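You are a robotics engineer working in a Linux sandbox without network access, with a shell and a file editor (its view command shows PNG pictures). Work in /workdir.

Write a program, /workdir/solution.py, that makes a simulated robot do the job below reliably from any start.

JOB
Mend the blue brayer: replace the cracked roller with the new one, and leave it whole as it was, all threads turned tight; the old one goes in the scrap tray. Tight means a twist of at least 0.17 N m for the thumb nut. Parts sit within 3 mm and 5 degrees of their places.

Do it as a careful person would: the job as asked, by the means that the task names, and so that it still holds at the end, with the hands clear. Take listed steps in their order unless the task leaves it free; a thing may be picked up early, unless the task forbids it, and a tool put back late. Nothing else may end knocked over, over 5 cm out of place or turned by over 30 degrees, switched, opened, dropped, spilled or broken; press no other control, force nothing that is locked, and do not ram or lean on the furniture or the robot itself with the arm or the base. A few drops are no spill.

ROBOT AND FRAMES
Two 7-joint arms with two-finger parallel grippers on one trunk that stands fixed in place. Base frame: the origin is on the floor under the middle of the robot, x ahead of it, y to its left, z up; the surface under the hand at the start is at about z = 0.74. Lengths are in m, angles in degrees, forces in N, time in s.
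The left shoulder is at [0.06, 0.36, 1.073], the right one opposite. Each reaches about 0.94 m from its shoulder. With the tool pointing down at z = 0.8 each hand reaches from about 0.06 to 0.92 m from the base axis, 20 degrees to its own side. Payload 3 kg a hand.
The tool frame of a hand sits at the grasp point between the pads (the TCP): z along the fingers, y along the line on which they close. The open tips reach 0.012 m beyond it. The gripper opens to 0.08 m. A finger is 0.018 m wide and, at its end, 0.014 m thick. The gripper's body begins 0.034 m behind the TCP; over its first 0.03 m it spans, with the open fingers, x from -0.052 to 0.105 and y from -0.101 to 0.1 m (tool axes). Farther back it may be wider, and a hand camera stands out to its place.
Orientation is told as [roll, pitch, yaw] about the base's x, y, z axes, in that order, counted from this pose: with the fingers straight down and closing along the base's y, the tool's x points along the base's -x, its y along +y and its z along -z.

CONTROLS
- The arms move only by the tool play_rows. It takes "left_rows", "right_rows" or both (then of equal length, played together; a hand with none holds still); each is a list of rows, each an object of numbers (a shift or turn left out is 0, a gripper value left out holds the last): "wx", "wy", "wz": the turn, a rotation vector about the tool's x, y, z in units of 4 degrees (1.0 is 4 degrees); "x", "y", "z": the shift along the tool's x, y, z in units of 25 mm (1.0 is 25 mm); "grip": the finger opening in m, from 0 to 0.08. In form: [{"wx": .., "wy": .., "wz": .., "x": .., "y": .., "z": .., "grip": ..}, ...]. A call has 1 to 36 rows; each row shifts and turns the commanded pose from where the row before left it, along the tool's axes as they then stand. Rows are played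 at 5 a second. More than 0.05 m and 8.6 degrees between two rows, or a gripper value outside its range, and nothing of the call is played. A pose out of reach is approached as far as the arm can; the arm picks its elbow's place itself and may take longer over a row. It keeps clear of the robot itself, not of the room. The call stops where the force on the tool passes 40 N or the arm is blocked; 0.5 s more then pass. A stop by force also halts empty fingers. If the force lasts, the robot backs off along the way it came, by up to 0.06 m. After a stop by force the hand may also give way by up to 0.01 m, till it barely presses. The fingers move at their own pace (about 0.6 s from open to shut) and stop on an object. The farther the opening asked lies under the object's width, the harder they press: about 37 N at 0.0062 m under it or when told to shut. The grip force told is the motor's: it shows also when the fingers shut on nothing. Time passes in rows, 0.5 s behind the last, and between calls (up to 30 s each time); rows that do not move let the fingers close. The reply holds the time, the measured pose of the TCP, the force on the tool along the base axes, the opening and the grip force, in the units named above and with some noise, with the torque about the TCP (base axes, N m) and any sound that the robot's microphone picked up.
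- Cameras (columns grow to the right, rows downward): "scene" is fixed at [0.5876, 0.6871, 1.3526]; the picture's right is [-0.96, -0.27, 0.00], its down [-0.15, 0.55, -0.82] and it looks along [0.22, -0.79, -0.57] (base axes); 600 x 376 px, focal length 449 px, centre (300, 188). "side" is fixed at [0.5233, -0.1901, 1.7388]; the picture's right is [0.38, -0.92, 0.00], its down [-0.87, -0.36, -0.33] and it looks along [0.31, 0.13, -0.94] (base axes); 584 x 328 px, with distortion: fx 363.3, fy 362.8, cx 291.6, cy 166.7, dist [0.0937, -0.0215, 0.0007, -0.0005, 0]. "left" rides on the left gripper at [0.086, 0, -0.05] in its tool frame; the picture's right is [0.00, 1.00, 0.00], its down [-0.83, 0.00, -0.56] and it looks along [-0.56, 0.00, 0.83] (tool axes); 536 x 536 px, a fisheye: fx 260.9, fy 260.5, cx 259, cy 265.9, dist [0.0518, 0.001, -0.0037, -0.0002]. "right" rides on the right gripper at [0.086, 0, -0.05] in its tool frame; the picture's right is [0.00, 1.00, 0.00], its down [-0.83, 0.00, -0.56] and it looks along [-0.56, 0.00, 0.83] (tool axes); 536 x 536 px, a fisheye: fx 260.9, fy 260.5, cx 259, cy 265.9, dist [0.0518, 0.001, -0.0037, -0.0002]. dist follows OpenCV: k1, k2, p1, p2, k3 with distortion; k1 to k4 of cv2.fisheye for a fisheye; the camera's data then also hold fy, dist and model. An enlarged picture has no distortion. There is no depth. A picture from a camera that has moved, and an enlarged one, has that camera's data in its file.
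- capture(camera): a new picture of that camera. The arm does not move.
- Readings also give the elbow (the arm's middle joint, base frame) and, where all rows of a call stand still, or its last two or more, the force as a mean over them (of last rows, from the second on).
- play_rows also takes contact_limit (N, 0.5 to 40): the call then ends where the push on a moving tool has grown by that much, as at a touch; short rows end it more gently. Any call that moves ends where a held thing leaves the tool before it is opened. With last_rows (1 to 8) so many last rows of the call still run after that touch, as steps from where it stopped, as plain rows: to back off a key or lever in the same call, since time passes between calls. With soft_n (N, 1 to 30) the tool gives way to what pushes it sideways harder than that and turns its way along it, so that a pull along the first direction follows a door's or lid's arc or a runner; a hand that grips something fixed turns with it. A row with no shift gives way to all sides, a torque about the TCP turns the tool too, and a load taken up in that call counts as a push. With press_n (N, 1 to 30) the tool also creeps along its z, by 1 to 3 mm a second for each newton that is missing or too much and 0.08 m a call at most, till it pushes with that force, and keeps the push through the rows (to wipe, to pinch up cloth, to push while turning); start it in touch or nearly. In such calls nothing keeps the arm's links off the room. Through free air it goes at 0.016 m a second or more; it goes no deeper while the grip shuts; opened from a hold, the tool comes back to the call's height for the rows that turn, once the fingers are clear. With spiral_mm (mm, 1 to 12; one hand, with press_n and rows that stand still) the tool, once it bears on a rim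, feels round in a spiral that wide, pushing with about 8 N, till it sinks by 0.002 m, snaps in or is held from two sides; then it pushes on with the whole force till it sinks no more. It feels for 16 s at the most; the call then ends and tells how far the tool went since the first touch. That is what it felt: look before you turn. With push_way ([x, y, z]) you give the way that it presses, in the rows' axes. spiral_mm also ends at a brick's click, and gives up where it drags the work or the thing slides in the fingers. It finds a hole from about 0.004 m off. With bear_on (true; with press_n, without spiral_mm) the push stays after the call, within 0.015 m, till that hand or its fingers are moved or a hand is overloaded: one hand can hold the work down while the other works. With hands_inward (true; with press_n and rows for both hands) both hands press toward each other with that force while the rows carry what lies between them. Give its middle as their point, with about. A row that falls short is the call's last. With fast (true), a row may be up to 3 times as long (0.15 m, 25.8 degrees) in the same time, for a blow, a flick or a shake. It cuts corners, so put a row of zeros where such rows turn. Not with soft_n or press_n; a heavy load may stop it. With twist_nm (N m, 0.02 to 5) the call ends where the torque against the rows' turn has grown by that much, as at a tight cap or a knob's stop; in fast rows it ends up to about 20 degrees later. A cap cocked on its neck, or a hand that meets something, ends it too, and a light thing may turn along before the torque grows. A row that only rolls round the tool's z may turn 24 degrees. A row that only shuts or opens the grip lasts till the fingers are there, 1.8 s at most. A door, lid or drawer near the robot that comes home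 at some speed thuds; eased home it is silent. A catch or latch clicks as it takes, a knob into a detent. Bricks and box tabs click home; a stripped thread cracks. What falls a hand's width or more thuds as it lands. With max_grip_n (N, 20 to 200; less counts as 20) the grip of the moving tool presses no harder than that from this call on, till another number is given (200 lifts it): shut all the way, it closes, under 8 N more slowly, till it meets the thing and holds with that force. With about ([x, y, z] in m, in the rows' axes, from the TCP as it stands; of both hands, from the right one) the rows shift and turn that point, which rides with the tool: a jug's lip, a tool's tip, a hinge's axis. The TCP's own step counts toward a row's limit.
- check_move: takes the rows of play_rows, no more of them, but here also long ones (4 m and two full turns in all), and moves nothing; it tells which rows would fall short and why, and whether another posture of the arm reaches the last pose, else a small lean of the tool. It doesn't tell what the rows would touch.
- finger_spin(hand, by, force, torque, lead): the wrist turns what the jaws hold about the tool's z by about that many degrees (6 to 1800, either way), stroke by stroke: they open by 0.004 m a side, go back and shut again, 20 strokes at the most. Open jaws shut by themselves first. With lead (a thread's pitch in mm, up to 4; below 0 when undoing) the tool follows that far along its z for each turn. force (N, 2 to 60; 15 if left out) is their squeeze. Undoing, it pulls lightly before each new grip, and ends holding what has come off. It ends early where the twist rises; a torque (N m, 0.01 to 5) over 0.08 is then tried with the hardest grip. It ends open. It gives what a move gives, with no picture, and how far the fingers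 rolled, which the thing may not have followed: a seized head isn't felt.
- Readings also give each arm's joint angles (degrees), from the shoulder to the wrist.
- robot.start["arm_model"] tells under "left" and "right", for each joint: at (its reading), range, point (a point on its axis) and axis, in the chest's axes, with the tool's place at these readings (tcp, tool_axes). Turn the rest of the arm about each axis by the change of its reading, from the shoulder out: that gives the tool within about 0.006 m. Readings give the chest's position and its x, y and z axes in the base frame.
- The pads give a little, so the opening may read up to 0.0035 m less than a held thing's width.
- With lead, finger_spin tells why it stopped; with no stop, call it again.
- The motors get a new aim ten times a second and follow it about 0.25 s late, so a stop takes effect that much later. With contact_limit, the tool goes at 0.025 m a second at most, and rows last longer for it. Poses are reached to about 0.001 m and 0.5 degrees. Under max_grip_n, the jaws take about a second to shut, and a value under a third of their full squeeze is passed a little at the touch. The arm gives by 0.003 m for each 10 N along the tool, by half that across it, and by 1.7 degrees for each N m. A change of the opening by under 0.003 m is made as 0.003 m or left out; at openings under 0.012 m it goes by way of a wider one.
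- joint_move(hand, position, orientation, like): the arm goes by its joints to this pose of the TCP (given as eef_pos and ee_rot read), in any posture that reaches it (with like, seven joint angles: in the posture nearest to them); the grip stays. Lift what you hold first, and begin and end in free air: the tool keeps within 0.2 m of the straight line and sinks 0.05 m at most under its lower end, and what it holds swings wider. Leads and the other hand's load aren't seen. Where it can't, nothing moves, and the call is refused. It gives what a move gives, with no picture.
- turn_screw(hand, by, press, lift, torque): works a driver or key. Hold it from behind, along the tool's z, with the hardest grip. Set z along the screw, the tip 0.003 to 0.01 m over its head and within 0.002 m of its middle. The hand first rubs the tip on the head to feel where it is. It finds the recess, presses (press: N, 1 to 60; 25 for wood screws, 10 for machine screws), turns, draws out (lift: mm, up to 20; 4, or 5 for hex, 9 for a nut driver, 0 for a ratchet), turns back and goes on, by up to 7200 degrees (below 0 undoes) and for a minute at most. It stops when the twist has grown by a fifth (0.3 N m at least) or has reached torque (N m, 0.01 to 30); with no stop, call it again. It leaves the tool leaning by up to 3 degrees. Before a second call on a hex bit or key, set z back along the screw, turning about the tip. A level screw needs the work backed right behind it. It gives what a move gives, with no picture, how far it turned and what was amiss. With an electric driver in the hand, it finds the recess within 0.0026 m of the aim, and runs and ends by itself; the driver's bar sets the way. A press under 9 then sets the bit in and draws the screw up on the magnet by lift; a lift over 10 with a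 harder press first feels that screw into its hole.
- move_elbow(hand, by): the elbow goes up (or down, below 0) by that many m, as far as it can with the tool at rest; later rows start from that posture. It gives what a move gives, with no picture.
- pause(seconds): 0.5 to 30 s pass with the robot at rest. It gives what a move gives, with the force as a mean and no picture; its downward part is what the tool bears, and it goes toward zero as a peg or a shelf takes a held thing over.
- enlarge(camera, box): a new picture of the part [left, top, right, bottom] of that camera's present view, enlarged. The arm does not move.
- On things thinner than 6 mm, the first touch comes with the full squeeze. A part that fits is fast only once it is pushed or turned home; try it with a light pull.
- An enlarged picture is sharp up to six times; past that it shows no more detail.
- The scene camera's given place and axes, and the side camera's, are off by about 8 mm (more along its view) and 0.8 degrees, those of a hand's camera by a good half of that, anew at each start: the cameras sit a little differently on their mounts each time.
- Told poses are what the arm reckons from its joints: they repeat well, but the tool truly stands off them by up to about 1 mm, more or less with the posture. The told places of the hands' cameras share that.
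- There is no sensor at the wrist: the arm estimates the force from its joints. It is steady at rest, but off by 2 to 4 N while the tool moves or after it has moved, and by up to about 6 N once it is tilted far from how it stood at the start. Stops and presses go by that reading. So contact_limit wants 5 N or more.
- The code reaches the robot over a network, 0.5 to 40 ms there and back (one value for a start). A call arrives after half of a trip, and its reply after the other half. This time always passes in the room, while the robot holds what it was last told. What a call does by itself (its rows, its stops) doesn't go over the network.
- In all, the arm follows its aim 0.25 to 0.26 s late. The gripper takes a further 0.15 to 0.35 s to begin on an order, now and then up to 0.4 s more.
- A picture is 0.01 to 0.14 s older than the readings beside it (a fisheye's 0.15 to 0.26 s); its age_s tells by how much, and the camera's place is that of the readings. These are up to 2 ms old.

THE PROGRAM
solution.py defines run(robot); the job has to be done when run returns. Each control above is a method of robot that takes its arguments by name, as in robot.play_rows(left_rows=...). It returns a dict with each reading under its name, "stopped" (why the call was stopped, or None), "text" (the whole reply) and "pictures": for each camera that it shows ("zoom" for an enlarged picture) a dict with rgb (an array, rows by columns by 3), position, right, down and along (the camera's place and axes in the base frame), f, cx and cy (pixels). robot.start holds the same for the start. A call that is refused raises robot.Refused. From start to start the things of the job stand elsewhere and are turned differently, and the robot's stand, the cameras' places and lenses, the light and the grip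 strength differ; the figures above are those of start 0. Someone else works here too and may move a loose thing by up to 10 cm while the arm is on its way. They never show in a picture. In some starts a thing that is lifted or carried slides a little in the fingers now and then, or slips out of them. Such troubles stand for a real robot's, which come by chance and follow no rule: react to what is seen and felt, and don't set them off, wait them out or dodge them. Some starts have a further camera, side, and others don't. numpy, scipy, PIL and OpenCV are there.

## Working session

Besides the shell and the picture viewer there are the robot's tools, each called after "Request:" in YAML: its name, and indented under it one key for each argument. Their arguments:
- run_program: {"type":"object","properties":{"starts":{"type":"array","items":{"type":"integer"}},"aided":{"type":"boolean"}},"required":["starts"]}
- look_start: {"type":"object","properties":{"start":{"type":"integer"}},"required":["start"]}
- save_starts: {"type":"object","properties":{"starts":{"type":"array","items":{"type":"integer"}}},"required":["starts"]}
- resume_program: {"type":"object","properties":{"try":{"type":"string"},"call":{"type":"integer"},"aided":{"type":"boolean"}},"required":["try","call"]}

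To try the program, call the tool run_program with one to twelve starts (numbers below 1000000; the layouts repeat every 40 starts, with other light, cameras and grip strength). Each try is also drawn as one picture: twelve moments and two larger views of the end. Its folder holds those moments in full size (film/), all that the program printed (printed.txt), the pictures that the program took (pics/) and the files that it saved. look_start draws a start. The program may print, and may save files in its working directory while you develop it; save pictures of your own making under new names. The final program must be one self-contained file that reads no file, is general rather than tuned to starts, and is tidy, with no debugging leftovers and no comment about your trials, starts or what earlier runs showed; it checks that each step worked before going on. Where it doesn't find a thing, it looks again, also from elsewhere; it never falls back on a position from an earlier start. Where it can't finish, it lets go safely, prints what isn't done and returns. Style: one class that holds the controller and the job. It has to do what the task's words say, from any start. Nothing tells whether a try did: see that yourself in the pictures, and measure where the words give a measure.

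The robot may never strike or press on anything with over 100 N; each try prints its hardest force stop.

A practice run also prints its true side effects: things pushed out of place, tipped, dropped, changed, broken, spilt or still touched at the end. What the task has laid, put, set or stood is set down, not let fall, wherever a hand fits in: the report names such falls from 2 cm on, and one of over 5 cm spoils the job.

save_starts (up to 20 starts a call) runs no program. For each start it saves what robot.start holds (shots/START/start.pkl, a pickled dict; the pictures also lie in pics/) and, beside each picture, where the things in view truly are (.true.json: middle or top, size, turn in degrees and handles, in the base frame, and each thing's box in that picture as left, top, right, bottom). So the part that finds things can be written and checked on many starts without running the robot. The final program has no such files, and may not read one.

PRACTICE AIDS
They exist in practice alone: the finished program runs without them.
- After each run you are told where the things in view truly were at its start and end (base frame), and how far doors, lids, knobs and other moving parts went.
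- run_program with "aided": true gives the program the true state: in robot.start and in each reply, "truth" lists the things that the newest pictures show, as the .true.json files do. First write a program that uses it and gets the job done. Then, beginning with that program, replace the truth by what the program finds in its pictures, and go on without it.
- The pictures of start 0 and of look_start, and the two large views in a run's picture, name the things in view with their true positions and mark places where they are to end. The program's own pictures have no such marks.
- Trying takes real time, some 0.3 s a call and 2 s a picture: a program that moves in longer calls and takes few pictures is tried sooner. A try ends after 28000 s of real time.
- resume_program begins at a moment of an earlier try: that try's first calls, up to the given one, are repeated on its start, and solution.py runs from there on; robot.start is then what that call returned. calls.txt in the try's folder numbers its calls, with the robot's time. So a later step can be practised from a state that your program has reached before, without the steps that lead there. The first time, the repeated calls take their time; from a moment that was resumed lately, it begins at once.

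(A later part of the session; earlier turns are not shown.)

```bash
cd /workdir/src; sed -n 1,545p main.py
```

```text
from find import *
from parts import *
from plan import *


class Mender:
    """Drives both arms through the job and keeps track of where everything is."""

    def __init__(self, robot):
        self.robot, self.readings = robot, dict(robot.start)
        self.lens, self.eye = {}, {}
        self.correction = {hand: np.eye(4) for hand in SIDE}        # how each hand's camera truly sits on its mount
        self.table = {"front": 0.45, "right": -0.6}
        self.board, self.tray, self.cradle = fixtures()
        self.brayer, self.keeper = brayer(), keeper()
        self.old, self.new = roller("cracked roller", 0.2), roller("new roller", 0.55)
        self.nuts = [nut("near thumb nut", -0.05, 5), nut("far thumb nut", 0.05, 55)]
        self.parts = [self.old, self.new, self.keeper, *self.nuts]
        self.things = [self.board, self.tray, self.brayer, *self.parts, self.cradle]
        for part in (self.old, self.keeper, *self.nuts):
            self.mount(part, True)
        self.load = self.carrier = self.grasp = None                # what is carried, by which hand, its place in it
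        self.steadied = False                                       # the left hand holds the brayer's handle
        self.home = self.bench = None                               # where the brayer was found, where it is mended
        self.sides = itertools.cycle((40, -30, 100))                # the hand's turn for each further look at a place

    # ------------------------------------------------------------ readings and motion

    def call(self, control, **arguments):
        reply = getattr(self.robot, control)(**arguments)
        self.readings.update(reply)
        if self.load:
            self.load.place = self.tool(self.carrier) @ self.grasp
        return reply

    def tool(self, hand):
        turned = Rotation.from_euler("xyz", self.readings[hand + "_ee_rot"], degrees=True)
        return pose(self.readings[hand + "_eef_pos"], turned.as_matrix() @ DOWN)

    def gap(self, hand):
        return self.readings[hand + "_finger_gap"]

    def play(self, hand, rows, **options):
        """Plays the rows and tells why they were stopped, if they were. A steadying hand gets rows that stand still."""
        for first in range(0, len(rows), 36):
            some = rows[first:first + 36]
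            still = {"left_rows": [{}] * len(some)} if self.steadied else {}
            reply = self.call("play_rows", **{**still, hand + "_rows": some}, **options)
            if reply["stopped"] or "out of reach" in reply["text"]:
                return reply["stopped"] or "out of reach"
        return None

    def glide(self, hand, goals, step, **options):
        """Goes in straight lines through the goals, unless the load has slipped out."""
        if self.slipped():
            return "slipped"
        path = [self.tool(hand)]
        for goal in goals:
            path += line(hand, path[-1], goal, step)
        return self.play(hand, [row(a, b) for a, b in zip(path, path[1:])], **options)

    def steer(self, hand, goal):
        """Makes a short move as exactly as the arm can."""
        for _ in range(3):
            shift, angle = apart(self.tool(hand), goal)
            if (shift < 0.0004 and angle < 0.3) or self.glide(hand, [goal], 0.008):
                break

    def ease(self, hand, goal):
        """Goes slowly to the goal or till something bears; tells how far short it ended."""
        for _ in range(2):
            way = line(hand, self.tool(hand), goal, 0.0017)
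            stopped = self.glide(hand, way[-4:], 0.004, contact_limit=9)
            short = apart(self.tool(hand), goal)[0]
            if not stopped or short < 0.0025 or self.slipped():
                break
        return short

    def set_jaws(self, hand, opening):
        if abs(self.gap(hand) - opening) > 0.0025:
            self.play(hand, [{"grip": opening}])

    def risk(self, item, corners):
        """How much of the way through these points leads a nut over things or near the table's edge, in m."""
        track = np.concatenate([np.linspace(a, b, int(math.dist(a, b) / 0.002)) for a, b in zip(corners, corners[1:])])
        spots = np.c_[track, np.full(len(track), TABLE + 0.028)]
        room = np.min([distance(body.solids, carry(inverse(at), spots)) for body, at in self.obstacles(item)], axis=0)
        edge = (track - (self.table["front"], self.table["right"])).min(1)
        return 0.002 * np.sum((room < 0.018) + np.clip((0.06 - edge) / 0.01, 0, 6) + 0.15)

    def detour(self, hand, goal):
        """The stops on the way to the goal. A nut is kept over bare table, where it is easily picked up should it fall."""
        start = self.tool(hand)
        if not self.load or self.load.part is not NUT or apart(start, goal)[0] < 0.05:
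            return [goal]
        turns = [pose(carry(turn("z", yaw), (0.045, 0, 0))) @ end for end in (start, goal) for yaw in range(0, 360, 15)]
        turns = [tool for tool in turns if reaches(hand, tool)
                 and (not self.steadied or arms_apart({"left": self.tool("left"), "right": tool}, 0))]
        return min([[goal], *([tool, goal] for tool in turns)],
                   key=lambda stops: self.risk(self.load, [(tool @ self.grasp)[:2, 3] for tool in (start, *stops)]))

    def route(self, hand, goal):
        """Tool poses that lead to the goal, no higher than is needed to clear what lies on the way."""
        others = self.obstacles(self.load) + hand_bodies(self.tool(OTHER[hand]), self.gap(OTHER[hand]))
        path = [self.tool(hand)]
        for stop in self.detour(hand, goal):
            path += line(hand, path[-1], stop, 0.015 if self.load else 0.04)
        if self.load:
            path[1:-1] = [raised(tool, min(path[0][2, 3], goal[2, 3]) - tool[2, 3]) for tool in path[1:-1]]
        levels = []
        for tool in path:
            for lift in np.arange(0, 0.25, 0.004):
                bodies = hand_bodies(raised(tool, lift), self.gap(hand))
                if self.load:
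                    bodies.append((self.load.bulk, raised(tool, lift) @ self.grasp))
                if lowest(bodies) > 0.009 and least_gap(bodies, others) > (0.007 if self.load else 0.012):
                    break
            else:
                raise RuntimeError(f"the {hand} hand finds no free way")
            levels.append(tool[2, 3] + lift)
        path = [raised(tool, level - tool[2, 3]) for tool, level in zip(path, maximum_filter1d(levels, 3))]
        return [*path, goal]

    def follow(self, hand, goal):
        """Moves one hand through free air. False if its load slips out."""
        for _ in range(3):
            if apart(self.tool(hand), goal)[0] < 0.004 and apart(self.tool(hand), goal)[1] < 2:
                return True
            stopped = self.glide(hand, self.route(hand, goal), 0.016 if self.load else 0.048)
            if self.slipped():
                return False
            if stopped:
                self.glide(hand, [raised(self.tool(hand), 0.02)], 0.01)
        if apart(self.tool(hand), goal)[0] > 0.004:
            raise RuntimeError(f"the {hand} hand is held up on its way")
        return True

    def swivel(self, hand):
        return abs(self.readings[hand + "_joint angles"][2])

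    def rest(self, hand):
        """Takes a hand out of the way and sets its elbow upright, which strays as the arm moves about."""
        self.follow(hand, REST[hand])
        if self.swivel(hand) > 15:
            self.call("joint_move", hand=hand, position=REST[hand][:3, 3].tolist(), orientation=[0, 0, 0], like=POSTURE)

    def travel(self, hand, goal):
        """Moves one hand with the other out of the way. False if its load slips out."""
        if not self.load and not self.steadied:
            self.rest(OTHER[hand])
        if not self.load and self.swivel(hand) > 50:
            self.rest(hand)
        return self.follow(hand, goal)

    def slipped(self):
        return bool(self.load) and self.gap(self.carrier) < self.load.width - 0.005

    def free_hands(self):
        return [self.carrier] if self.load else ["right"] if self.steadied else ["right", "left"]

    def nearest_hand(self, point):
        return min(self.free_hands(), key=lambda hand: math.dist(SHOULDER[hand], point))

    # ------------------------------------------------------------ seeing

    def as_view(self, hand, picture):
        camera = pose(picture["position"], np.c_[picture["right"], picture["down"], picture["along"]])
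        fingers = [(HAND_SOLIDS + jaws(round(1000 * self.gap(h))).solids, self.tool(h)) for h in SIDE]
        return SimpleNamespace(lens=picture, rgb=picture["rgb"], image=edge_image(picture["rgb"]),
                               camera=camera @ self.correction[hand], fingers=fingers, screens=fingers)

    def capture(self, hand):
        self.call("pause", seconds=0.5)
        view = self.as_view(hand, self.call("capture", camera=hand)["pictures"][hand])
        self.lens[hand] = view.lens
        self.eye[hand] = inverse(self.tool(hand)) @ view.camera
        return view

    def look(self, hand, points):
        """Enlarged pictures of these points: several, where they spread too wide for one."""
        self.call("pause", seconds=0.5)
        size = self.lens[hand]["rgb"].shape[0] - 1
        pixels = project(self.lens[hand], carry(inverse(self.tool(hand) @ self.eye[hand]), points))
        groups, views = [np.clip(pixels, 0, size)], []
        while groups:
            group = groups.pop()
            middle, spread = (group.min(0) + group.max(0)) / 2, np.ptp(group, axis=0)
            if spread.max() > 240:
                beyond = group[:, spread.argmax()] > middle[spread.argmax()]
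                groups += [group[beyond], group[~beyond]]
                continue
            half = max(spread.max() / 2 + 25, 50)
            middle = np.clip(middle, half, size - half)
            corners = [int(v) for v in (*(middle - half), *(middle + half))]
            views.append(self.as_view(hand, self.call("enlarge", camera=hand, box=corners)["pictures"]["zoom"]))
        return views

    def screen(self, views, item):
        """Notes in the views what may hide the item."""
        for view in views:
            view.screens = view.fingers + [(body.solids, at) for body, at in self.obstacles(item)]

    def match(self, views, item, slack, pivot=None, needed=0.45):
        """Corrects the item's place from the views; tells whether they show it."""
        self.screen(views, item)
        place, share = fit(views, item.part, item.place, slack, pivot)
        if share < 0.62:
            place, share = max((place, share), fit(views, item.part, item.place, 2.5 * np.array(slack), pivot),
                               key=lambda result: result[1])
        if share > needed:
            item.place = place
        return share > needed

    def settled(self, item, place, eye, reach=0.016):
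        """The place moved along the line of sight as far off as the item has room, if it has any within this reach."""
        ray, others = (place[:3, 3] - eye) / math.dist(place[:3, 3], eye), self.obstacles(item, self.board)
        for depth in np.arange(reach, -reach, -0.001):
            body = [(item.bulk, pose(depth * ray) @ place)]
            if lowest(body) > -0.0005 and least_gap(body, others) > -0.001:
                return body[0][1]
        return place

    def could_lie(self, item, place):
        """Whether something would bear the item at this place. What it has fallen against may have given way."""
        body = [(item.bulk, place)]
        height, gap = lowest(body), least_gap(body, self.obstacles(item, self.board))
        borne = gap < 0.003 or height < 0.003 and (gap < 0.012 or not leaning(item, place))
        return borne and height > -0.003 and gap > -item.push

    def best_lie(self, views, item, place):
        """How a fallen part lies near this place, and the share of its outline that the views bear out."""
        self.screen(views, item)
        eye, middle = views[0].camera[:3, 3], item.part.bounds.mid

        def refit(at, looseness, bonus):
            pivot = pose(carry(at, middle)) @ turn("z", yaw_of(at @ turn("z", 90)) - 90)
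            at, share = fit(views, item.part, at, looseness * np.array(item.fallen_slack), pivot)
            return self.settled(item, at, eye, item.depth_error), share, bonus

        centre = pose(carry(place, middle)) @ turn("z", yaw_of(place))
        lies = [centre @ turn("xyz", (roll, pitch, yaw)) @ pose(-middle) for yaw, roll, pitch in item.lies]
        lies = [place] + [self.settled(item, lie, eye) for lie in lies]
        rough = [refit(lie, 1.5, 0.04 / (1 + n)) for n, lie in enumerate(lies) if n == 0 or self.could_lie(item, lie)]
        fine = [refit(at, 1, bonus) for at, _, bonus in sorted(rough, key=lambda r: -r[1] - r[2])[:4]]
        return max((r for r in fine if self.could_lie(item, r[0])), key=lambda r: r[1] + r[2], default=(None, 0.0))[:2]

    def observe(self, hand, item):
        views = self.look(hand, carry(item.place, item.part.points))
        if not item.fallen:
            return self.match(views, item, item.slack, needed=0.55 if item.part is NUT else 0.45)
        place, share = self.best_lie(views, item, item.place)
        if share > 0.5:
            item.place = place
        return share > 0.5

    def observe_neighbours(self, hand, item):
        for other in self.things:
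            if (other is not item and other is not self.board and other.place is not None
                    and gap_between(item.bulk, item.place, other.bulk, other.place) < 0.02):
                self.observe(hand, other)

    def in_range(self, view, item):
        """The cells of the plan view in which the item is sought."""
        eye = view.camera[:3, 3]
        where = np.all((GROUND[..., :2] > (self.table["front"], self.table["right"] - 0.1)) & (GROUND[..., :2] < (1.08, 0.55)), axis=-1)
        return where & (np.linalg.norm(GROUND - eye, axis=-1) < 2 * (eye[2] - TABLE)) if item.fallen else where

    def candidates(self, view, plan, item, level=0.0, roll=0, pitch=0):
        """Scored places where one picture may show the item, lying so high over the table and so tilted."""
        eye = view.camera[:3, 3]
        lifted = GROUND + (eye - GROUND) * (level + 0.007) / (eye[2] - TABLE)
        clear = minimum_filter(in_picture(view, lifted.reshape(-1, 3)).reshape(plan.seen.shape), 3)
        where = maximum_filter(clear, 15) & self.in_range(view, item)
        if level:
            tops = [distance(body.solids, carry(inverse(at), GROUND + (0, 0, level)))
                    for body, at in self.obstacles(item, self.board)]
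            where &= np.min(tops, axis=0) < 0.07
        step = math.degrees(0.0055 / item.part.bounds.half.max())
        yaws = np.arange(-50, 50, step) if item is self.board else np.arange(0, item.period, step)
        return search(plan, clear, item, where, yaws, raised(item.rest, level) @ turn("xy", (roll, pitch)))

    def stray_brass(self, view, plan, item):
< truncated lines 283-285 >
....seat_of(other) if other.mounted else other.place) for other in self.nuts if other is not item]
        free = in_picture(view, GROUND.reshape(-1, 3), view.fingers + known).reshape(plan.seen.shape)
        plan.brass &= minimum_filter(free, 5) & self.in_range(view, item)
        eye, (blobs, count) = view.camera[:3, 3], label(maximum_filter(plan.brass, 3))
        blobs = [GROUND[plan.brass & (blobs == n + 1)] for n in range(count)]
        return [(min(len(blob), 30) / 30, pose(eye + (blob.mean(0) - eye) * (1 - (level + 0.008) / (eye[2] - TABLE)) - (0, 0, 0.008)))
                for blob in blobs if len(blob) > 5 for level in (0, 0.022, 0.044, 0.066)]

    def spot(self, hand, view, plan, item):
        """Searches one picture for the item, and confirms the find in enlarged ones."""
        self.screen([view], item)
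        if item.fallen:
            return self.spot_fallen(hand, view, plan, item)
        finds = [(score, *fit([view], item.part, place, 1.5 * np.array(item.slack)))
                 for score, place in self.candidates(view, plan, item) if score > (0.9 if len(item.patches) else 0.2)]
        for _, item.place, share in sorted(finds, key=lambda find: -find[0] - 2 * find[2])[:3]:
            if share > 0.5 if item is self.board else self.observe(hand, item):
                return True
        item.place = None
        return False

    def spot_fallen(self, hand, view, plan, item):
        """Searches one picture for a part that may lie on other things and any way up, first near where it was lost."""
        eye, tried, best = view.camera[:3, 3], [], 0.55
        finds = self.stray_brass(view, plan, item) if item.part is NUT else [
            find for perch in item.perches for find in self.candidates(view, plan, item, *perch) if find[0] > 0.6]
        for _, place in sorted(finds, key=lambda find: 2 * math.dist(find[1][:2, 3], item.lost[:2]) - find[0]):
            place = self.settled(item, place, eye)
            if (len(tried) < 4 and self.could_lie(item, place) and right_colour(view, plan, item, place)
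                    and all(apart(place, other)[0] > 0.008 or apart(place, other)[1] > 20 for other in tried)):
                tried.append(place)
                place, share = self.best_lie(self.look(hand, carry(place, 1.2 * item.part.points)), item, place)
                if share > best and right_colour(view, plan, item, place):
                    item.place, best = place, share
        if item.place is not None:
            self.observe_neighbours(hand, item)
        return item.place is not None

    def measure_table(self, plan):
        """Finds the table's near edge and its right one, or how far the picture shows that it goes."""
        top = minimum_filter(plan.seen & (plan.light > -0.55), 3)
        ahead = np.abs(GROUND[0, :, 1] - plan.camera[1, 3]) < 0.15
        self.table["front"] = np.median(GROUND[top[:, ahead].argmax(0), 0, 0])
        beside = np.abs(GROUND[:, 0, 0] - self.table["front"] - 0.15) < 0.1
        self.table["right"] = np.median(GROUND[0, top[beside].argmax(1), 1])

    def scan(self, hand, items, measuring=False):
        """Searches what the hand's camera shows for the items."""
        view = self.capture(hand)
        plan = plan_view(view)
        if measuring:
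            self.measure_table(plan)
        found = [item for item in items if self.spot(hand, view, plan, item)]
        for item in found[:-1]:         # what was found later may hide a part of these
            self.observe(hand, item)

    def survey(self, items, hands=None, lookouts=LOOKOUTS):
        """Looks for the items from one lookout after another till all are found."""
        for item in items:
            item.place = None
        for index in range(len(lookouts["right"])):
            for hand in hands or self.free_hands():
                missing = [item for item in items if item.place is None]
                lookout = lookouts[hand][index]
                if missing and self.hand_room(hand, lookout, 0.08) > 0.03:
                    self.travel(hand, lookout)
                    self.scan(hand, missing, measuring=lookout is LOOKOUTS["right"][0])

    def find(self, item, hands=None):
        """Looks for the item from all lookouts; a part that is not found upright on the table counts as fallen."""
        if item.place is not None:
            item.lost = item.place[:3, 3]
        if not item.fallen:
            self.survey([item], hands)
            item.fallen = item.place is None and bool(item.lies)
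        if item.fallen:
            self.find_fallen(item)
        if item.place is None:
            raise RuntimeError(f"the {item.name} is nowhere to be seen")
        if item.fallen and item.part is not NUT and self.in_seat(item):
            self.mount(item, True)

    def find_fallen(self, item):
        """Looks round where the part was lost, each time from another side first, and then from all lookouts."""
        self.release_brayer()
        item.place, hand = None, self.nearest_hand(item.lost)
        self.set_jaws(hand, 0.08)
        for turned in itertools.islice(self.sides, 2):
            if self.go_over(hand, np.r_[item.lost[:2], TABLE + 0.04], turned):
                self.scan(hand, [item])
            if item.place is not None:
                return
        self.survey([item])

    def confirm(self, hand, item):
        """Looks whether the item is where it should be; if not, it is found anew."""
        if self.observe(hand, item):
            return True
        self.find(item)
        return False

    def go_over(self, hand, point, turned):
        """Takes the hand as near as it gets to a pose over the point, turned so far from its wrist's middle."""
        above = point + (0, 0, 0.11)
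        for back in np.arange(0, 0.4, 0.01):
            tool = upright(above + back * (SHOULDER[hand] - above), middle_yaw(hand, above) + turned)
            if reaches(hand, tool) and self.hand_room(hand, tool, self.gap(hand)) > 0.02:
                return self.travel(hand, tool)
        return False

    def look_closely(self, item):
        """Measures an item's place anew from close by."""
        hand = self.nearest_hand(item.place[:3, 3])
        if self.go_over(hand, item.place[:3, 3], next(self.sides)):
            self.confirm(hand, item)

    def calibrate(self, hand):
        """Finds how the hand's camera sits on its mount, by looking at the brayer from three sides."""
        item, sides = self.brayer, []
        item.place = flat(*item.place[:2, 3], yaw_of(item.place))
        for turned in (-80, 0, 80):
            if self.go_over(hand, carry(item.place, (0, -0.02, 0)), turned):
                if hand not in self.lens:
                    self.capture(hand)
                sides.append(self.look(hand, carry(item.place, item.part.points)))
                self.screen(sides[-1], item)
        for slack in ((7, 7, 5, 1, 1, 3), (2, 2, 2, 0.7, 0.7, 1)):
            seen = [(views, *fit(views, item.part, item.place, slack)) for views in sides]
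            seen = [(views, place) for views, place, share in seen if share > 0.45]
            if len(seen) < 2:
                return False
            place, correction = agree(seen, item.part, item.place, self.correction[hand])
            for view in (view for views in sides for view in views):
                view.camera = view.camera @ correction
            item.place, self.correction[hand] = place, self.correction[hand] @ correction
            self.eye[hand] = self.eye[hand] @ correction
        return len(seen) == len(sides)

    def calibrate_surely(self, hand):
        for _ in range(3):
            if self.calibrate(hand):
                return
            self.find(self.brayer)
        raise RuntimeError(f"the {hand} camera does not show the brayer clearly")

    # ------------------------------------------------------------ planning

    def mount(self, part, mounted):
        """Counts a part as one with the brayer, or as a thing of its own."""
        part.mounted, part.fallen = mounted, False
        part.place = None if mounted else self.brayer.place @ part.seat
        solids = FRAME + [solid for p in self.parts if p.mounted for solid in shifted(p.part.solids, p.seat)]
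        self.brayer.part, self.brayer.bulk = shape(solids), shape(solids + HANDLE, pitch=0.006)
        self.brayer.grips = WHOLE_GRIPS if all(p.mounted for p in self.nuts) else OPENED_GRIPS

    def obstacles(self, *ignored):
        return [(item.bulk, item.place) for item in self.things
                if item.place is not None and all(item is not other for other in ignored)]

    def hand_room(self, hand, tool, opening, *ignored):
        """The room that a hand has in this pose. The other hand counts where it will stay."""
        bodies = hand_bodies(tool, opening)
        if lowest(bodies) < 0.002 or self.steadied and not arms_apart({"left": self.tool("left"), "right": tool}, -0.016):
            return 0
        other = hand_bodies(self.tool("left"), self.gap("left")) if self.steadied else []
        return least_gap(bodies, self.obstacles(*ignored) + other)

    def hidden_share(self, hand, tool, item, place, *ignored):
        """How much of the item other things would hide from the hand's camera."""
        points = carry(place, item.part.bounds.mid + 0.6 * item.part.bounds.half * CORNERS)
        eye = (tool @ self.eye[hand])[:3, 3]
        return np.mean(np.any([hidden(body.solids, carry(inverse(at), points), carry(inverse(at), eye))
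                               for body, at in self.obstacles(*ignored)], axis=0))

    def table_room(self, item, place):
        """How far the item would lie from the table's edges."""
        return (carry(place, item.bulk.points)[:, :2] - (self.table["front"], self.table["right"])).min()

    def ways(self, item, place, among=None, opening=None, spins=None):
        """The hands and grips that suit the item at this place (None: in its seat), each with its best tool pose.

        among narrows the choice to the hands and grips of other ways, whose costs then add. The cheapest comes first.
        """
        among = plain_ways(self.free_hands(), item.grips) if among is None else among
        spins, ignored, opening = spins or item.spins, [item], item.opening if opening is None else opening
        if place is None:
            place, spins, ignored = self.seat_of(item), [np.eye(4)], [item, self.brayer]
            among = [way for way in among if any(way.grip is g for g in item.grips[:item.seat_grips])]
        found = []
        for way in among:
            tools = [place @ spin @ way.grip for spin in spins]
            choices = [way._replace(cost=way.cost + awkwardness(way.hand, tool), tool=tool) for tool in tools]
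            best = way._replace(cost=np.inf)
            for choice in sorted(choices, key=by_cost):
                stops = (choice.tool, backed(choice.tool, HOVER))
                if choice.cost < best.cost and all(reaches(way.hand, stop) for stop in stops):
                    room = min(gap_between(HAND, choice.tool, item.bulk, place),
                               *(self.hand_room(way.hand, stop, opening, *ignored) for stop in stops))
                    if room > item.room:
                        cost = choice.cost + 60 * max(0.012 - room, 0) + self.hidden_share(way.hand, stops[1], item, place, *ignored)
                        best = min(best, choice._replace(cost=cost), key=by_cost)
            if best.cost < np.inf:
                found.append(best)
        return sorted(found, key=by_cost)

    def seat_of(self, part):
        return self.brayer.place @ part.seat @ part.seat_spin

    def in_seat(self, part):
        return any(np.all(np.array(apart(self.brayer.place @ part.seat, part.place @ spin)) < (0.003, 4)) for spin in part.spins)

    def on_stud(self, item):
        return (item.part is NUT and item is not self.load and not toppled(item, item.place)
                and np.all(np.abs(item.place - self.seat_of(item))[:3, 3] < (0.004, 0.004, 0.009)))

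    def scrap_place(self):
        return self.tray.place @ raised(self.old.rest, 0.004)

    def work_poses(self, bench):
        """The hands' poses, with their openings, that mending takes when the brayer stands at this place."""
        poses = [("left", bench @ HOLD, 0.05)]
        poses += [("right", bench @ p.seat @ p.seat_spin @ p.grips[0], p.opening) for p in (self.old, self.keeper)]
        return poses + [("right", bench @ part.seat @ upright((0, 0, NUT_LEVEL), part.first_yaw + turned), NUT_OPENING)
                        for part in self.nuts for turned in (0, STROKE / 2, STROKE)]

    def work_space(self, bench):
        return [(self.brayer.bulk, bench)] + [body for _, tool, opening in self.work_poses(bench)
                                              for body in hand_bodies(tool, opening)]

    def good_bench(self, bench, *ignored, spare=0.0):
        """Whether both arms can do their work with the brayer at this place."""
        others = self.obstacles(self.brayer, *ignored) + [(self.old.bulk, self.scrap_place())]
        poses = self.work_poses(bench)
        return (abs(yaw_of(bench)) < 36 and self.table_room(self.brayer, bench) > 0.008 + spare
                and all(reaches(hand, tool, 0.006 + spare) for hand, tool, _ in poses) and reaches("left", bench @ HOLD_LOOK, spare)
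                and all(arms_apart({"left": poses[0][1], "right": tool}, spare) for _, tool, _ in poses[1:])
                and least_gap(self.work_space(bench), others) > 0.004 + 1.5 * spare)

    def spare_parts(self):
        return [part for part in self.parts if not part.mounted and part is not self.old]

    def choose_bench(self):
        """The nearest good place for the brayer, if need be one that loose parts have to leave."""
        here = self.brayer.place
        if self.good_bench(here, spare=0.002 if self.bench is None else -0.001):
            return here
        benches = [flat(x, y, yaw) for x in np.arange(self.table["front"] + 0.08, 0.8, 0.01)
                   for y in np.arange(-0.26, 0.16, 0.01) for yaw in range(-25, 26, 5)]
        benches.sort(key=lambda bench: math.dist(here[:2, 3], bench[:2, 3]) + abs(yaw_of(bench)) / 2000)
        starts, loose = self.ways(self.brayer, here), self.spare_parts()
        for ignored, spare in (([], 0.006), (loose, 0.006), (loose, 0.002), (loose, 0)):
            for bench in benches:
                if self.good_bench(bench, *ignored, spare=spare) and (ignored or self.ways(self.brayer, bench, starts)):
                    return bench
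        raise RuntimeError("there is no room to mend the brayer")

    def free_spot(self, item, starts, ends):
        """A place on the table where one of the ways in starts can lay the item and one in ends can fetch it.

        It is near, roomy, easily reached and, for a part that goes into the brayer, if possible to the right of that.
        The way that lays the item is given with it.
```

```bash
cd /workdir/src; sed -n 545,1090p main.py
```

```text
        The way that lays the item is given with it.
        """
        here = (item.place if item.place is not None else self.seat_of(item))[:2, 3]
        shoulders = [SHOULDER[hand][:2] for hand in (starts[0].hand, ends[0].hand)]
        busy = [] if item is self.old or item is self.brayer else self.work_space(self.bench)
        spots = [(0.3 * math.dist(here, (x, y)) + sum(2 * max(math.dist(s, (x, y)) - 0.7, 0) for s in shoulders)
                  + (5 if busy and ends[0].hand == "right" and y > self.bench[1, 3] - 0.05 else 0), x, y)
                 for x in np.arange(self.table["front"] + 0.03, 0.9, 0.02)
                 for y in np.arange(self.table["right"] + 0.03, 0.25, 0.02)]
        others, options = self.obstacles(item), []
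        for (cost, x, y), yaw in itertools.product(sorted(spots), range(0, min(item.period, 180), 30)):
            if options and (cost > min(options, key=by_cost).cost - 0.1 or len(options) > 50):
                break
            place = flat(x, y, yaw) @ item.rest
            body = [(item.bulk, place)]
            room = min(self.table_room(item, place) - 0.005, least_gap(body, others), least_gap(body, busy))
            laid = self.ways(item, place, starts) if room > 0.007 else []
            fetched = self.ways(item, place, ends) if laid else []
            if fetched:
                way = next(way for way in starts if way.hand == laid[0].hand and way.grip is laid[0].grip)
                cost += laid[0].cost + fetched[0].cost + 10 * (0.04 - room) + 100 * max(0.013 - room, 0)
                if item.part is NUT:
                    cost += 3 * self.risk(item, [self.seat_of(item)[:2, 3], place[:2, 3]])
                options.append(SimpleNamespace(cost=cost, place=place, way=way))
        if not options:
            raise RuntimeError(f"there is no room to lay the {item.name} down")
        return min(options, key=by_cost)

    # ------------------------------------------------------------ handling

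    def close_on(self, hand, tool, width, opening):
        """Goes in from the last look and grips; backs out again if what it meets is not what was seen."""
        self.steer(hand, backed(tool, HOVER))
        if self.ease(hand, tool) < 0.003:
            self.play(hand, [{"grip": 0}])
            if abs(self.gap(hand) - width) < 0.004:
                return True
        self.back_out(hand, opening)
        return False

    def back_out(self, hand, opening):
        self.load = None
        self.set_jaws(hand, opening)
        self.glide(hand, [backed(self.tool(hand), HOVER)], 0.012)

    def approach(self, hand, tool, opening, item, lookout=None):
        """Goes near a grip for a last look, and gives the corrected grip; None if that is to be planned again."""
        before = item.place
        self.set_jaws(hand, opening)
        self.travel(hand, backed(tool, HOVER) if lookout is None else lookout)
        if not self.confirm(hand, item):
            return None
        self.observe_neighbours(hand, item)
        shift, angle = apart(before, item.place)
        tool = item.place @ inverse(before) @ tool
        fits = reaches(hand, tool, -0.005) and self.hand_room(hand, tool, opening, item) > item.room - 0.0005
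        return tool if fits and shift < 0.012 and angle < 8 else None

    def take(self, item, way):
        """Grips the item. False if that is to be planned again."""
        tool = self.approach(way.hand, way.tool, item.opening, self.brayer if item.mounted else item)
        if tool is None:
            return False
        if not self.close_on(way.hand, tool, item.width, item.opening):
            item.room += 0.001
            return False
        if item.mounted:
            self.mount(item, False)
        if item is self.brayer and self.home is None:
            self.home = item.place
        self.load, self.carrier, self.grasp, item.fallen = item, way.hand, inverse(way.grip), False
        return True

    def regard_load(self, *more):
        """Measures how the load sits in the fingers. The pictures, which also show the further points, are given back."""
        hand, item = self.carrier, self.load
        views = self.look(hand, np.concatenate([carry(item.place, item.part.points), *more]))
        if self.match(views, item, (2, 1, 2, 1, 4, 1), self.tool(hand)):
            self.grasp = inverse(self.tool(hand)) @ item.place
        return views

    def retrieve(self):
        """Finds what has slipped out of the fingers."""
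        hand, item = self.carrier, self.load
        self.back_out(hand, item.opening)
        item.fallen = bool(item.lies)
        self.find(item)
        return False

    def held_ways(self, place):
        """The way, if there is one, in which the load can be laid at this place as it is held."""
        return self.ways(self.load, place, [Way(self.carrier, inverse(self.grasp), 0)])

    def lay(self, place):
        """Sets the load down at this place, lets go and looks where it lies. False if it slips out before."""
        hand, item, ways = self.carrier, self.load, self.held_ways(place)
        if not ways:
            return False
        aim = ways[0].tool @ self.grasp
        if not self.travel(hand, raised(ways[0].tool, 0.012)):
            return self.retrieve()
        self.regard_load()
        if self.hand_room(hand, aim @ inverse(self.grasp), item.width, item) <= 0:     # it has turned in the fingers
            aim = ways[0].tool @ self.grasp
            aim = raised(aim, lowest([(item.bulk, place)]) - lowest([(item.bulk, aim)]))
        self.steer(hand, raised(aim, 0.01) @ inverse(self.grasp))
        self.ease(hand, raised(aim, -0.0015) @ inverse(self.grasp))
        self.back_out(hand, item.opening)
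        item.place = place
        self.confirm(hand, item)
        return True

    def scrap(self):
        """Lays the load in the tray, after a last look at that."""
        if not self.travel(self.carrier, raised(self.held_ways(self.scrap_place())[0].tool, HOVER)):
            return self.retrieve()
        return self.confirm(self.carrier, self.tray) and self.lay(self.scrap_place())

    def shift_room(self, item, way, opening, shift):
        """The least room that an item and the hand on it have while they slide and turn (x, y, yaw) on the table."""
        room = 0.04
        for part in (1, 0.5, 0.75, 0.25):
            motion = sliding(way.tool, part * np.array(shift))
            if room > 0 and reaches(way.hand, motion @ way.tool):
                room = min(room, least_gap([(item.bulk, raised(motion @ item.place, 0.004))], self.obstacles(item)),
                           self.hand_room(way.hand, motion @ way.tool, opening, item),
                           self.table_room(item, motion @ item.place) - 0.01)
            else:
                return 0
        return room

    def shift_plans(self, item, grips, opening, shifts):
        """Those of the shifts that one of the grips can make; the cheapest bring the item to where it can be gripped."""
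        plans = []
        for way in self.ways(item, item.place, plain_ways(self.free_hands(), grips), opening):
            for shift in map(np.array, shifts):
                room, place = self.shift_room(item, way, opening, shift), sliding(way.tool, shift) @ item.place
                after = self.ways(item, place) if room > 0.002 else []
                gain = math.dist(SHOULDER[way.hand], item.place[:3, 3]) - math.dist(SHOULDER[way.hand], place[:3, 3])
                if after or room > 0.002 and gain > 0.01:
                    cost = after[0].cost + 3 * math.hypot(*shift[:2]) + abs(shift[2]) / 300 if after else 10 - 20 * gain
                    plans.append(SimpleNamespace(cost=cost + 60 * max(0.008 - room, 0), way=way, opening=opening, shift=shift))
        return plans

    def roll(self, item, hand, tool, shift):
        """Rolls a roller under the shut fingertips, which go twice as far as it does."""
        start, end = (backed(sliding(tool, times * shift) @ tool, 0.008) for times in (-0.5, 1.5))
        path = [start] + line(hand, start, end, 0.003)
        self.glide(hand, [backed(start, HOVER - 0.008), start], 0.012)
        self.call("play_rows", **{hand + "_rows": [{}] * 8 + list(map(row, path, path[1:]))}, press_n=6)
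        item.place = sliding(tool, shift) @ item.place
        self.back_out(hand, 0)

    def drag(self, item, hand, tool, shift):
        """Draws a roller along the table by its axle's end."""
        if self.close_on(hand, tool, 0.006, AXLE_OPENING):
            self.ease(hand, sliding(tool, shift) @ tool)
            item.place = self.tool(hand) @ inverse(tool) @ item.place
            self.back_out(hand, AXLE_OPENING)

    def shift_roller(self, item):
        """Moves a roller that lies too far off for a proper grip, or too near to something. False if it cannot."""
        across = [(*(length * item.place[:2, 1]), 0) for length in (0.018, -0.018, 0.027, -0.027)]
        nearer = list(itertools.product(np.arange(-0.08, 0.001, 0.02), np.arange(-0.06, 0.061, 0.02), range(-45, 46, 15)))
        plans = self.shift_plans(item, ON_ROLLER, 0, across)
        if all(plan.cost > 5 for plan in plans):
            plans += self.shift_plans(item, AXLE_GRIPS, AXLE_OPENING, nearer)
        plan = min(plans, key=by_cost, default=None)
        tool = plan and self.approach(plan.way.hand, plan.way.tool, plan.opening, item)
        if tool is not None:
            (self.drag if plan.opening else self.roll)(item, plan.way.hand, tool, plan.shift)
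            self.confirm(plan.way.hand, item)
        return plan is not None

    def tip_up(self, item):
        """Takes a fallen nut to a free spot and lays it as near upright as the hand can lean. False if no grip suits it."""
        grips = [(grasp, 8 * max(0.9 - righted(item, grasp)[2, 2], 0) + 0.003 / bite) for grasp, bite in head_grips(item.place)]
        ways = [Way(hand, *costed) for hand in self.free_hands() for costed in grips]
        for way in self.ways(item, item.place, ways, spins=[np.eye(4)])[:10]:
            upright_ways = plain_ways([way.hand], item.grips)
            spot = self.free_spot(item, upright_ways, upright_ways).place
            places = [spot @ turn("z", yaw) @ righted(item, way.grip) for yaw in range(0, 360, 30)]
            laid = [(end.cost, place) for place in places for end in self.ways(item, place, [way])]
            if laid:
                if self.take(item, way):
                    item.fallen = True
                    self.lay(min(laid, key=operator.itemgetter(0))[1])
                return True
        return False

    def make_room(self, item, looked):
        """Where no grip suits an item, it is shifted or looked at anew; after that, the brayer is taken from beside it."""
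        if item.part is ROLLER and self.shift_roller(item):
            return
        if looked and item is not self.brayer and not item.mounted and item.place[2, 3] < TABLE + 0.028 and gap_between(
                item.bulk, item.place, self.brayer.bulk, self.brayer.place) < 0.025:
            self.release_brayer()
            self.set_aside(self.brayer, plain_ways(SIDE, self.brayer.grips))
        self.look_closely(item)

    def set_aside(self, item, ends):
        """Lays the item on a free spot from which one of the given ways can fetch it."""
        for attempt in range(2 * TRIES):
            if self.load:
                if self.lay(self.free_spot(item, [Way(self.carrier, inverse(self.grasp), 0)], ends).place):
                    return
                continue
            starts = [] if toppled(item, item.place) else self.ways(item, item.place)
            if not starts:
                if not (item.part is NUT and self.tip_up(item)):
                    self.make_room(item, looked=attempt > 0)
                continue
            starts = [way for way in starts if way.hand == ends[0].hand] or starts
            spot = self.free_spot(item, starts[:6], ends[:6])
            if self.take(item, spot.way) and self.lay(spot.place):
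                return
        raise RuntimeError(f"the {item.name} would not be set aside")

    def goal_of(self, item):
        """Where an item is to end; None stands for a part's seat in the brayer."""
        return self.scrap_place() if item is self.old else self.home if item is self.brayer else None

    def delivered(self, item):
        goal = self.goal_of(item)
        if goal is None or self.load or item.mounted:
            return goal is None and item.mounted
        if item is self.old:
            return np.all(np.abs(offset(goal, item.place)[:3]) < (0.07, 0.045, 0.008))
        return np.all(np.array(apart(goal, item.place)) < (0.015, 8))

    def bring(self, item):
        """Takes the item to its goal, by way of a free spot if no one grip suits both ends."""
        for _ in range(2 * TRIES):
            if self.delivered(item):
                return
            if self.on_stud(item):
                self.reach_nut(item)
                self.screw_down(item)
                continue
            goal = self.goal_of(item)
            if goal is None:
                self.steady_brayer()
            elif item.mounted:
                self.bench_brayer()
            ends = self.ways(item, goal, plain_ways(SIDE, item.grips) if self.load else None)
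            if not ends:
                raise RuntimeError(f"no hand can put the {item.name} where it belongs")
            starts = self.held_ways(goal) if self.load else self.ways(item, item.place, ends)
            if not starts and not self.ways(item, item.place):
                self.release_brayer()
            if not starts:
                self.set_aside(item, ends)
            elif self.load or self.take(item, starts[0]):
                self.insert() if goal is None else self.scrap() if item is self.old else self.lay(goal)
        raise RuntimeError(f"the {item.name} would not go where it belongs")

    # ------------------------------------------------------------ work on the brayer

    def sight_seat(self, part, views):
        """Corrects the brayer's place from views of the part's seat."""
        return self.match(views, self.brayer, (1.5, 1.5, 0, 0, 0, 0.5), self.brayer.place @ part.seat)

    def seat_points(self, part):
        around = part.part.bounds.half + (0.012, 0.012, 0)
        return carry(self.brayer.place @ part.seat, part.part.bounds.mid + around * CORNERS)

    def insert(self):
        """Lowers the load into its seat: a roller into its slots, the keeper or a nut onto the studs."""
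        part = self.load

        def over(height):
            return raised(self.seat_of(part), height) @ inverse(self.grasp)

        def height():
            return part.place[2, 3] - self.seat_of(part)[2, 3]

        if not self.travel("right", over(part.hovers[0])):
            return self.retrieve()
        for attempt in range(4):
            for hover in part.hovers:
                self.steer("right", over(hover))
                if self.slipped():
                    return self.retrieve()
                self.sight_seat(part, self.regard_load(self.seat_points(part)))
                self.steer("right", over(hover))
            if part.part is not NUT:
                self.ease("right", over(-0.001))
            if part.part is not ROLLER and not self.slipped() and height() > part.sunk + 0.005 * (part.part is KEEPER):
                self.call("play_rows", right_rows=[{}] * 2, press_n=5, spiral_mm=3 + attempt / 2)
            if self.slipped():
                return self.retrieve()
            if height() < part.sunk:
                break
            self.glide("right", [raised(self.tool("right"), part.hovers[0] - height())], 0.006)
        else:
            raise RuntimeError(f"the {part.name} does not go into its seat")
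        if part.part is NUT:
            return self.screw_down(part)
        self.back_out("right", part.opening)
        self.mount(part, True)
        if not self.seated("right", part):
            part.fallen = True
            self.find(part)

    def seated(self, hand, part):
        """Looks whether a mounted part sits as it should; if not, it counts as loose again."""
        views = self.look(hand, self.seat_points(part))
        self.sight_seat(part, views)
        self.mount(part, False)
        if self.match(views, part, (1, 1, 1.5, 1, 1, 1)) and self.in_seat(part):
            self.mount(part, True)
        return part.mounted

    def roll_to(self, yaw, step=24):
        """Rows that roll the upright right hand to this yaw in the brayer's axes."""
        return rolls(yaw_of(self.brayer.place) + yaw - lean_and_yaw("right", self.tool("right"))[1], step)

    def open_round(self, part, yaw):
        """Rows that open the right hand, centre it on a nut and roll it to this yaw."""
        tool = self.tool("right")
        centred = upright(raised(self.seat_of(part), NUT_LEVEL)[:3, 3], lean_and_yaw("right", tool)[1])
        path = [tool] + line("right", tool, centred, 0.008)
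        return [{"grip": NUT_OPENING}, *map(row, path, path[1:]), *self.roll_to(yaw), {}]

    def regrip(self, part, yaw, *more):
        """Grips a nut anew at this yaw, or as near to it as the arm gets. False if the nut is not felt."""
        self.renew_hold(part)
        if self.play("right", [*self.open_round(part, yaw), {"grip": 0}, *more]):
            self.play("right", [{"grip": 0}])
        return abs(self.gap("right") - part.width) < 0.004

    def nut_rise(self, part):
        """How high a nut stands over its seat, as it looks from between the open fingers; None if it is not there."""
        rise = part.place[2, 3] - self.seat_of(part)[2, 3]
        for yaw in (90, 60, 120):
            self.play("right", self.open_round(part, yaw))
            views = self.look("right", self.seat_points(part))
            self.sight_seat(part, views)
            part.place = raised(self.seat_of(part), rise)
            if self.match(views, part, (0.3, 0.3, 2, 0, 0, 0)):
                return part.place[2, 3] - self.seat_of(part)[2, 3]
        self.back_out("right", NUT_OPENING)
        self.find(part)
        return None

    def reach_nut(self, part):
        """Steadies the brayer and brings the open fingers round a nut on its stud."""
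        self.mount(part, True)
        self.steady_brayer()
        on_nut = part.seat @ upright((0, 0, NUT_LEVEL), 90)
        for _ in range(TRIES):
            tool = self.approach("right", self.brayer.place @ on_nut, NUT_OPENING, self.brayer)
            if tool is not None:
                self.steer("right", backed(tool, HOVER))
                if self.ease("right", tool) < 0.003:
                    return self.mount(part, False)
                self.back_out("right", NUT_OPENING)
        raise RuntimeError(f"the fingers do not get round the {part.name}")

    def renew_hold(self, part):
        """Grips the handle anew once it has crept in the fingers; failing that, both hands begin afresh."""
        hold = self.brayer.place @ HOLD
        if self.gap("left") < HANDLE_WIDTH - 0.0015 or self.tool("left")[2, 3] > hold[2, 3] + 0.0045:
            self.steadied = False
            self.set_jaws("left", 0.05)
            self.steadied = self.close_on("left", hold, HANDLE_WIDTH, 0.05)
        if not self.steadied:
            self.back_out("right", NUT_OPENING)
            self.reach_nut(part)

    def turn_up(self, part, strokes):
        for _ in range(strokes):
            if self.regrip(part, part.first_yaw):
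                self.play("right", self.roll_to(part.first_yaw + STROKE))

    def unscrew(self, part):
        """Turns a nut off its stud and ends holding it."""
        self.reach_nut(part)
        for strokes in (0, 3, STROKES_TO_FREE - 1, 4, 4, 4, 6):
            self.turn_up(part, strokes)
            rise = self.nut_rise(part)
            if rise is None:
                return
            if not strokes:
                part.tight_rise = rise
            elif rise - part.tight_rise > FREE_RISE - 0.001 and self.lift_off(part):
                return
        raise RuntimeError(f"the {part.name} does not come off")

    def lift_off(self, part):
        """Lifts a nut a little, and looks whether the brayer stays behind."""
        self.play("right", [{"grip": 0}])
        down = self.tool("right")
        self.load, self.carrier = part, "right"
        self.grasp = inverse(down) @ raised(self.seat_of(part), FREE_RISE)
        if self.ease("right", raised(down, 0.008)) < 0.003 and not self.slipped():
            views = self.look("right", self.seat_points(part))
            self.screen(views, self.brayer)
            seat = self.brayer.place @ part.seat
            flat_share = fit(views, self.brayer.part, self.brayer.place, (1, 1, 0, 0, 0, 0.5), seat)[1]
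            if flat_share > fit(views, self.brayer.part, raised(self.brayer.place, 0.007), (1, 1, 1, 1, 1, 0.5), seat)[1]:
                return True
        self.ease("right", down)
        self.load = None
        return False

    def turn_down(self, part, step, twist):
        """Makes some six strokes; tells whether three in a row met this twist soon after their start."""
        resisted = 0
        for stroke in itertools.count():
            if resisted == 3 or stroke >= 6 and not resisted:
                return resisted == 3
            if not self.regrip(part, part.first_yaw + STROKE, *[{"z": 0.028}] * (step > 10)):
                return False
            start = self.tool("right")
            stopped = self.play("right", self.roll_to(part.first_yaw, step), twist_nm=twist) or ""
            resisted = resisted + 1 if "torque" in stopped and apart(start, self.tool("right"))[1] < 45 else 0

    def screw_down(self, part):
        """Turns a nut that sits on its stud's tip till it is tight."""
        if self.load:
            self.play("right", [{"z": 0.028}, *self.roll_to(part.first_yaw, 16)])
        self.load, part.place = None, raised(self.seat_of(part), FREE_RISE)
        tight, down, twist = False, False, 0.25
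        for _ in range(12):
            rise = self.nut_rise(part)
            if rise is None:
                return
            rise -= part.tight_rise
            if tight and rise < 0.001:
                self.back_out("right", NUT_OPENING)
                self.mount(part, True)
                return
            if tight:           # it binds before it is down, so its thread is begun again
                self.turn_up(part, 4)
            if down:            # a weak grip slips on the nut before the twist gets higher
                twist = 0.2
            down = rise < 0.0008
            tight = self.turn_down(part, 24 if rise > 0.003 else 8, twist)
        raise RuntimeError(f"the {part.name} does not get tight")

    # ------------------------------------------------------------ the job

    def look_round(self):
        self.survey([self.board], lookouts=OUTLOOKS)
        self.find(self.brayer)
        self.calibrate_surely("left")
        self.find(self.tray, ["left", "right"])
        self.calibrate_surely("right")
        self.brayer.slack = LYING
        self.travel("right", OUTLOOKS["right"][0])
        self.survey([self.board], lookouts=OUTLOOKS)
        self.survey([self.new, self.cradle])
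        if self.new.place is None:
            self.find(self.new)

    def ready(self, part):
        """Whether a loose part lies out of the way of the work, and so that the right hand can fetch it."""
        body = [(part.bulk, part.place)]
        return (least_gap(body, self.work_space(self.bench)) > 0.005 and part.place[1, 3] < self.bench[1, 3] - 0.03
                and not toppled(part, part.place) and not (part.fallen and least_gap(body, self.obstacles(part)) < 0.005)
                and bool(self.ways(part, part.place, seat_ways(part))))

    def bench_brayer(self):
        """Brings the brayer, and the loose parts that go into it, to where the work can be done."""
        for _ in range(TRIES):
            self.bench = self.choose_bench()
            for part in sorted(self.spare_parts(), key=lambda part: not part.fallen):
                if not self.ready(part):
                    self.set_aside(part, seat_ways(part))
            if self.bench is self.brayer.place:
                return
            ways = self.ways(self.brayer, self.brayer.place, self.ways(self.brayer, self.bench))
            if ways and self.take(self.brayer, ways[0]):
                self.lay(self.bench)
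        raise RuntimeError("the brayer cannot be placed for the work")

    def steady_brayer(self):
        for _ in range(TRIES):
            if self.steadied:
                return
            self.bench_brayer()
            tool = self.approach("left", self.bench @ HOLD, 0.05, self.brayer, self.bench @ HOLD_LOOK)
            self.steadied = tool is not None and self.close_on("left", tool, HANDLE_WIDTH, 0.05)
        raise RuntimeError("the brayer cannot be held for the work")

    def release_brayer(self):
        if self.steadied:
            self.rest("right")
            self.steadied = False
            self.back_out("left", 0.05)

    def open_brayer(self):
        for part in self.nuts:
            self.unscrew(part)
            self.set_aside(part, seat_ways(part))
        self.steady_brayer()
        self.set_aside(self.keeper, seat_ways(self.keeper))
        self.release_brayer()

    def scrap_old_roller(self):
        self.bring(self.old)

    def close_brayer(self):
        for part in (self.new, self.keeper, *self.nuts):
            self.bring(part)
        self.release_brayer()

    def put_brayer_back(self):
        if self.home is not None:
            self.bring(self.brayer)

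    def withdraw(self):
        """Sets down whatever is held, lets go and takes both hands away."""
        if self.load:
            hand, item = self.carrier, self.load
            self.ease(hand, raised(self.tool(hand), -lowest([(item.bulk, item.place)])))
            self.back_out(hand, item.opening)
        elif self.steadied:
            self.back_out("right", max(self.gap("right"), NUT_OPENING))
        if self.steadied:
            self.steadied = False
            self.back_out("left", 0.05)
        for hand in ("right", "left"):
            self.follow(hand, REST[hand])

    def run(self):
        steps = [(self.look_round, "find the things"), (self.open_brayer, "take the thumb nuts and the keeper plate off"),
                 (self.scrap_old_roller, "put the cracked roller in the scrap tray"),
                 (self.close_brayer, "fit the new roller, the keeper plate and the thumb nuts"),
                 (self.put_brayer_back, "put the brayer back")]
        try:
            while steps:
                steps[0][0]()
                steps.pop(0)
            print("The brayer is mended and the cracked roller lies in the scrap tray.")
        except (RuntimeError, self.robot.Refused) as trouble:
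            print(f"Stopped: {trouble}. Not done: {'; '.join(name for _, name in steps)}.")
        try:
            self.withdraw()
        except (RuntimeError, self.robot.Refused) as trouble:
            print(f"The hands are not fully withdrawn: {trouble}.")


def run(robot):
    Mender(robot).run()
```

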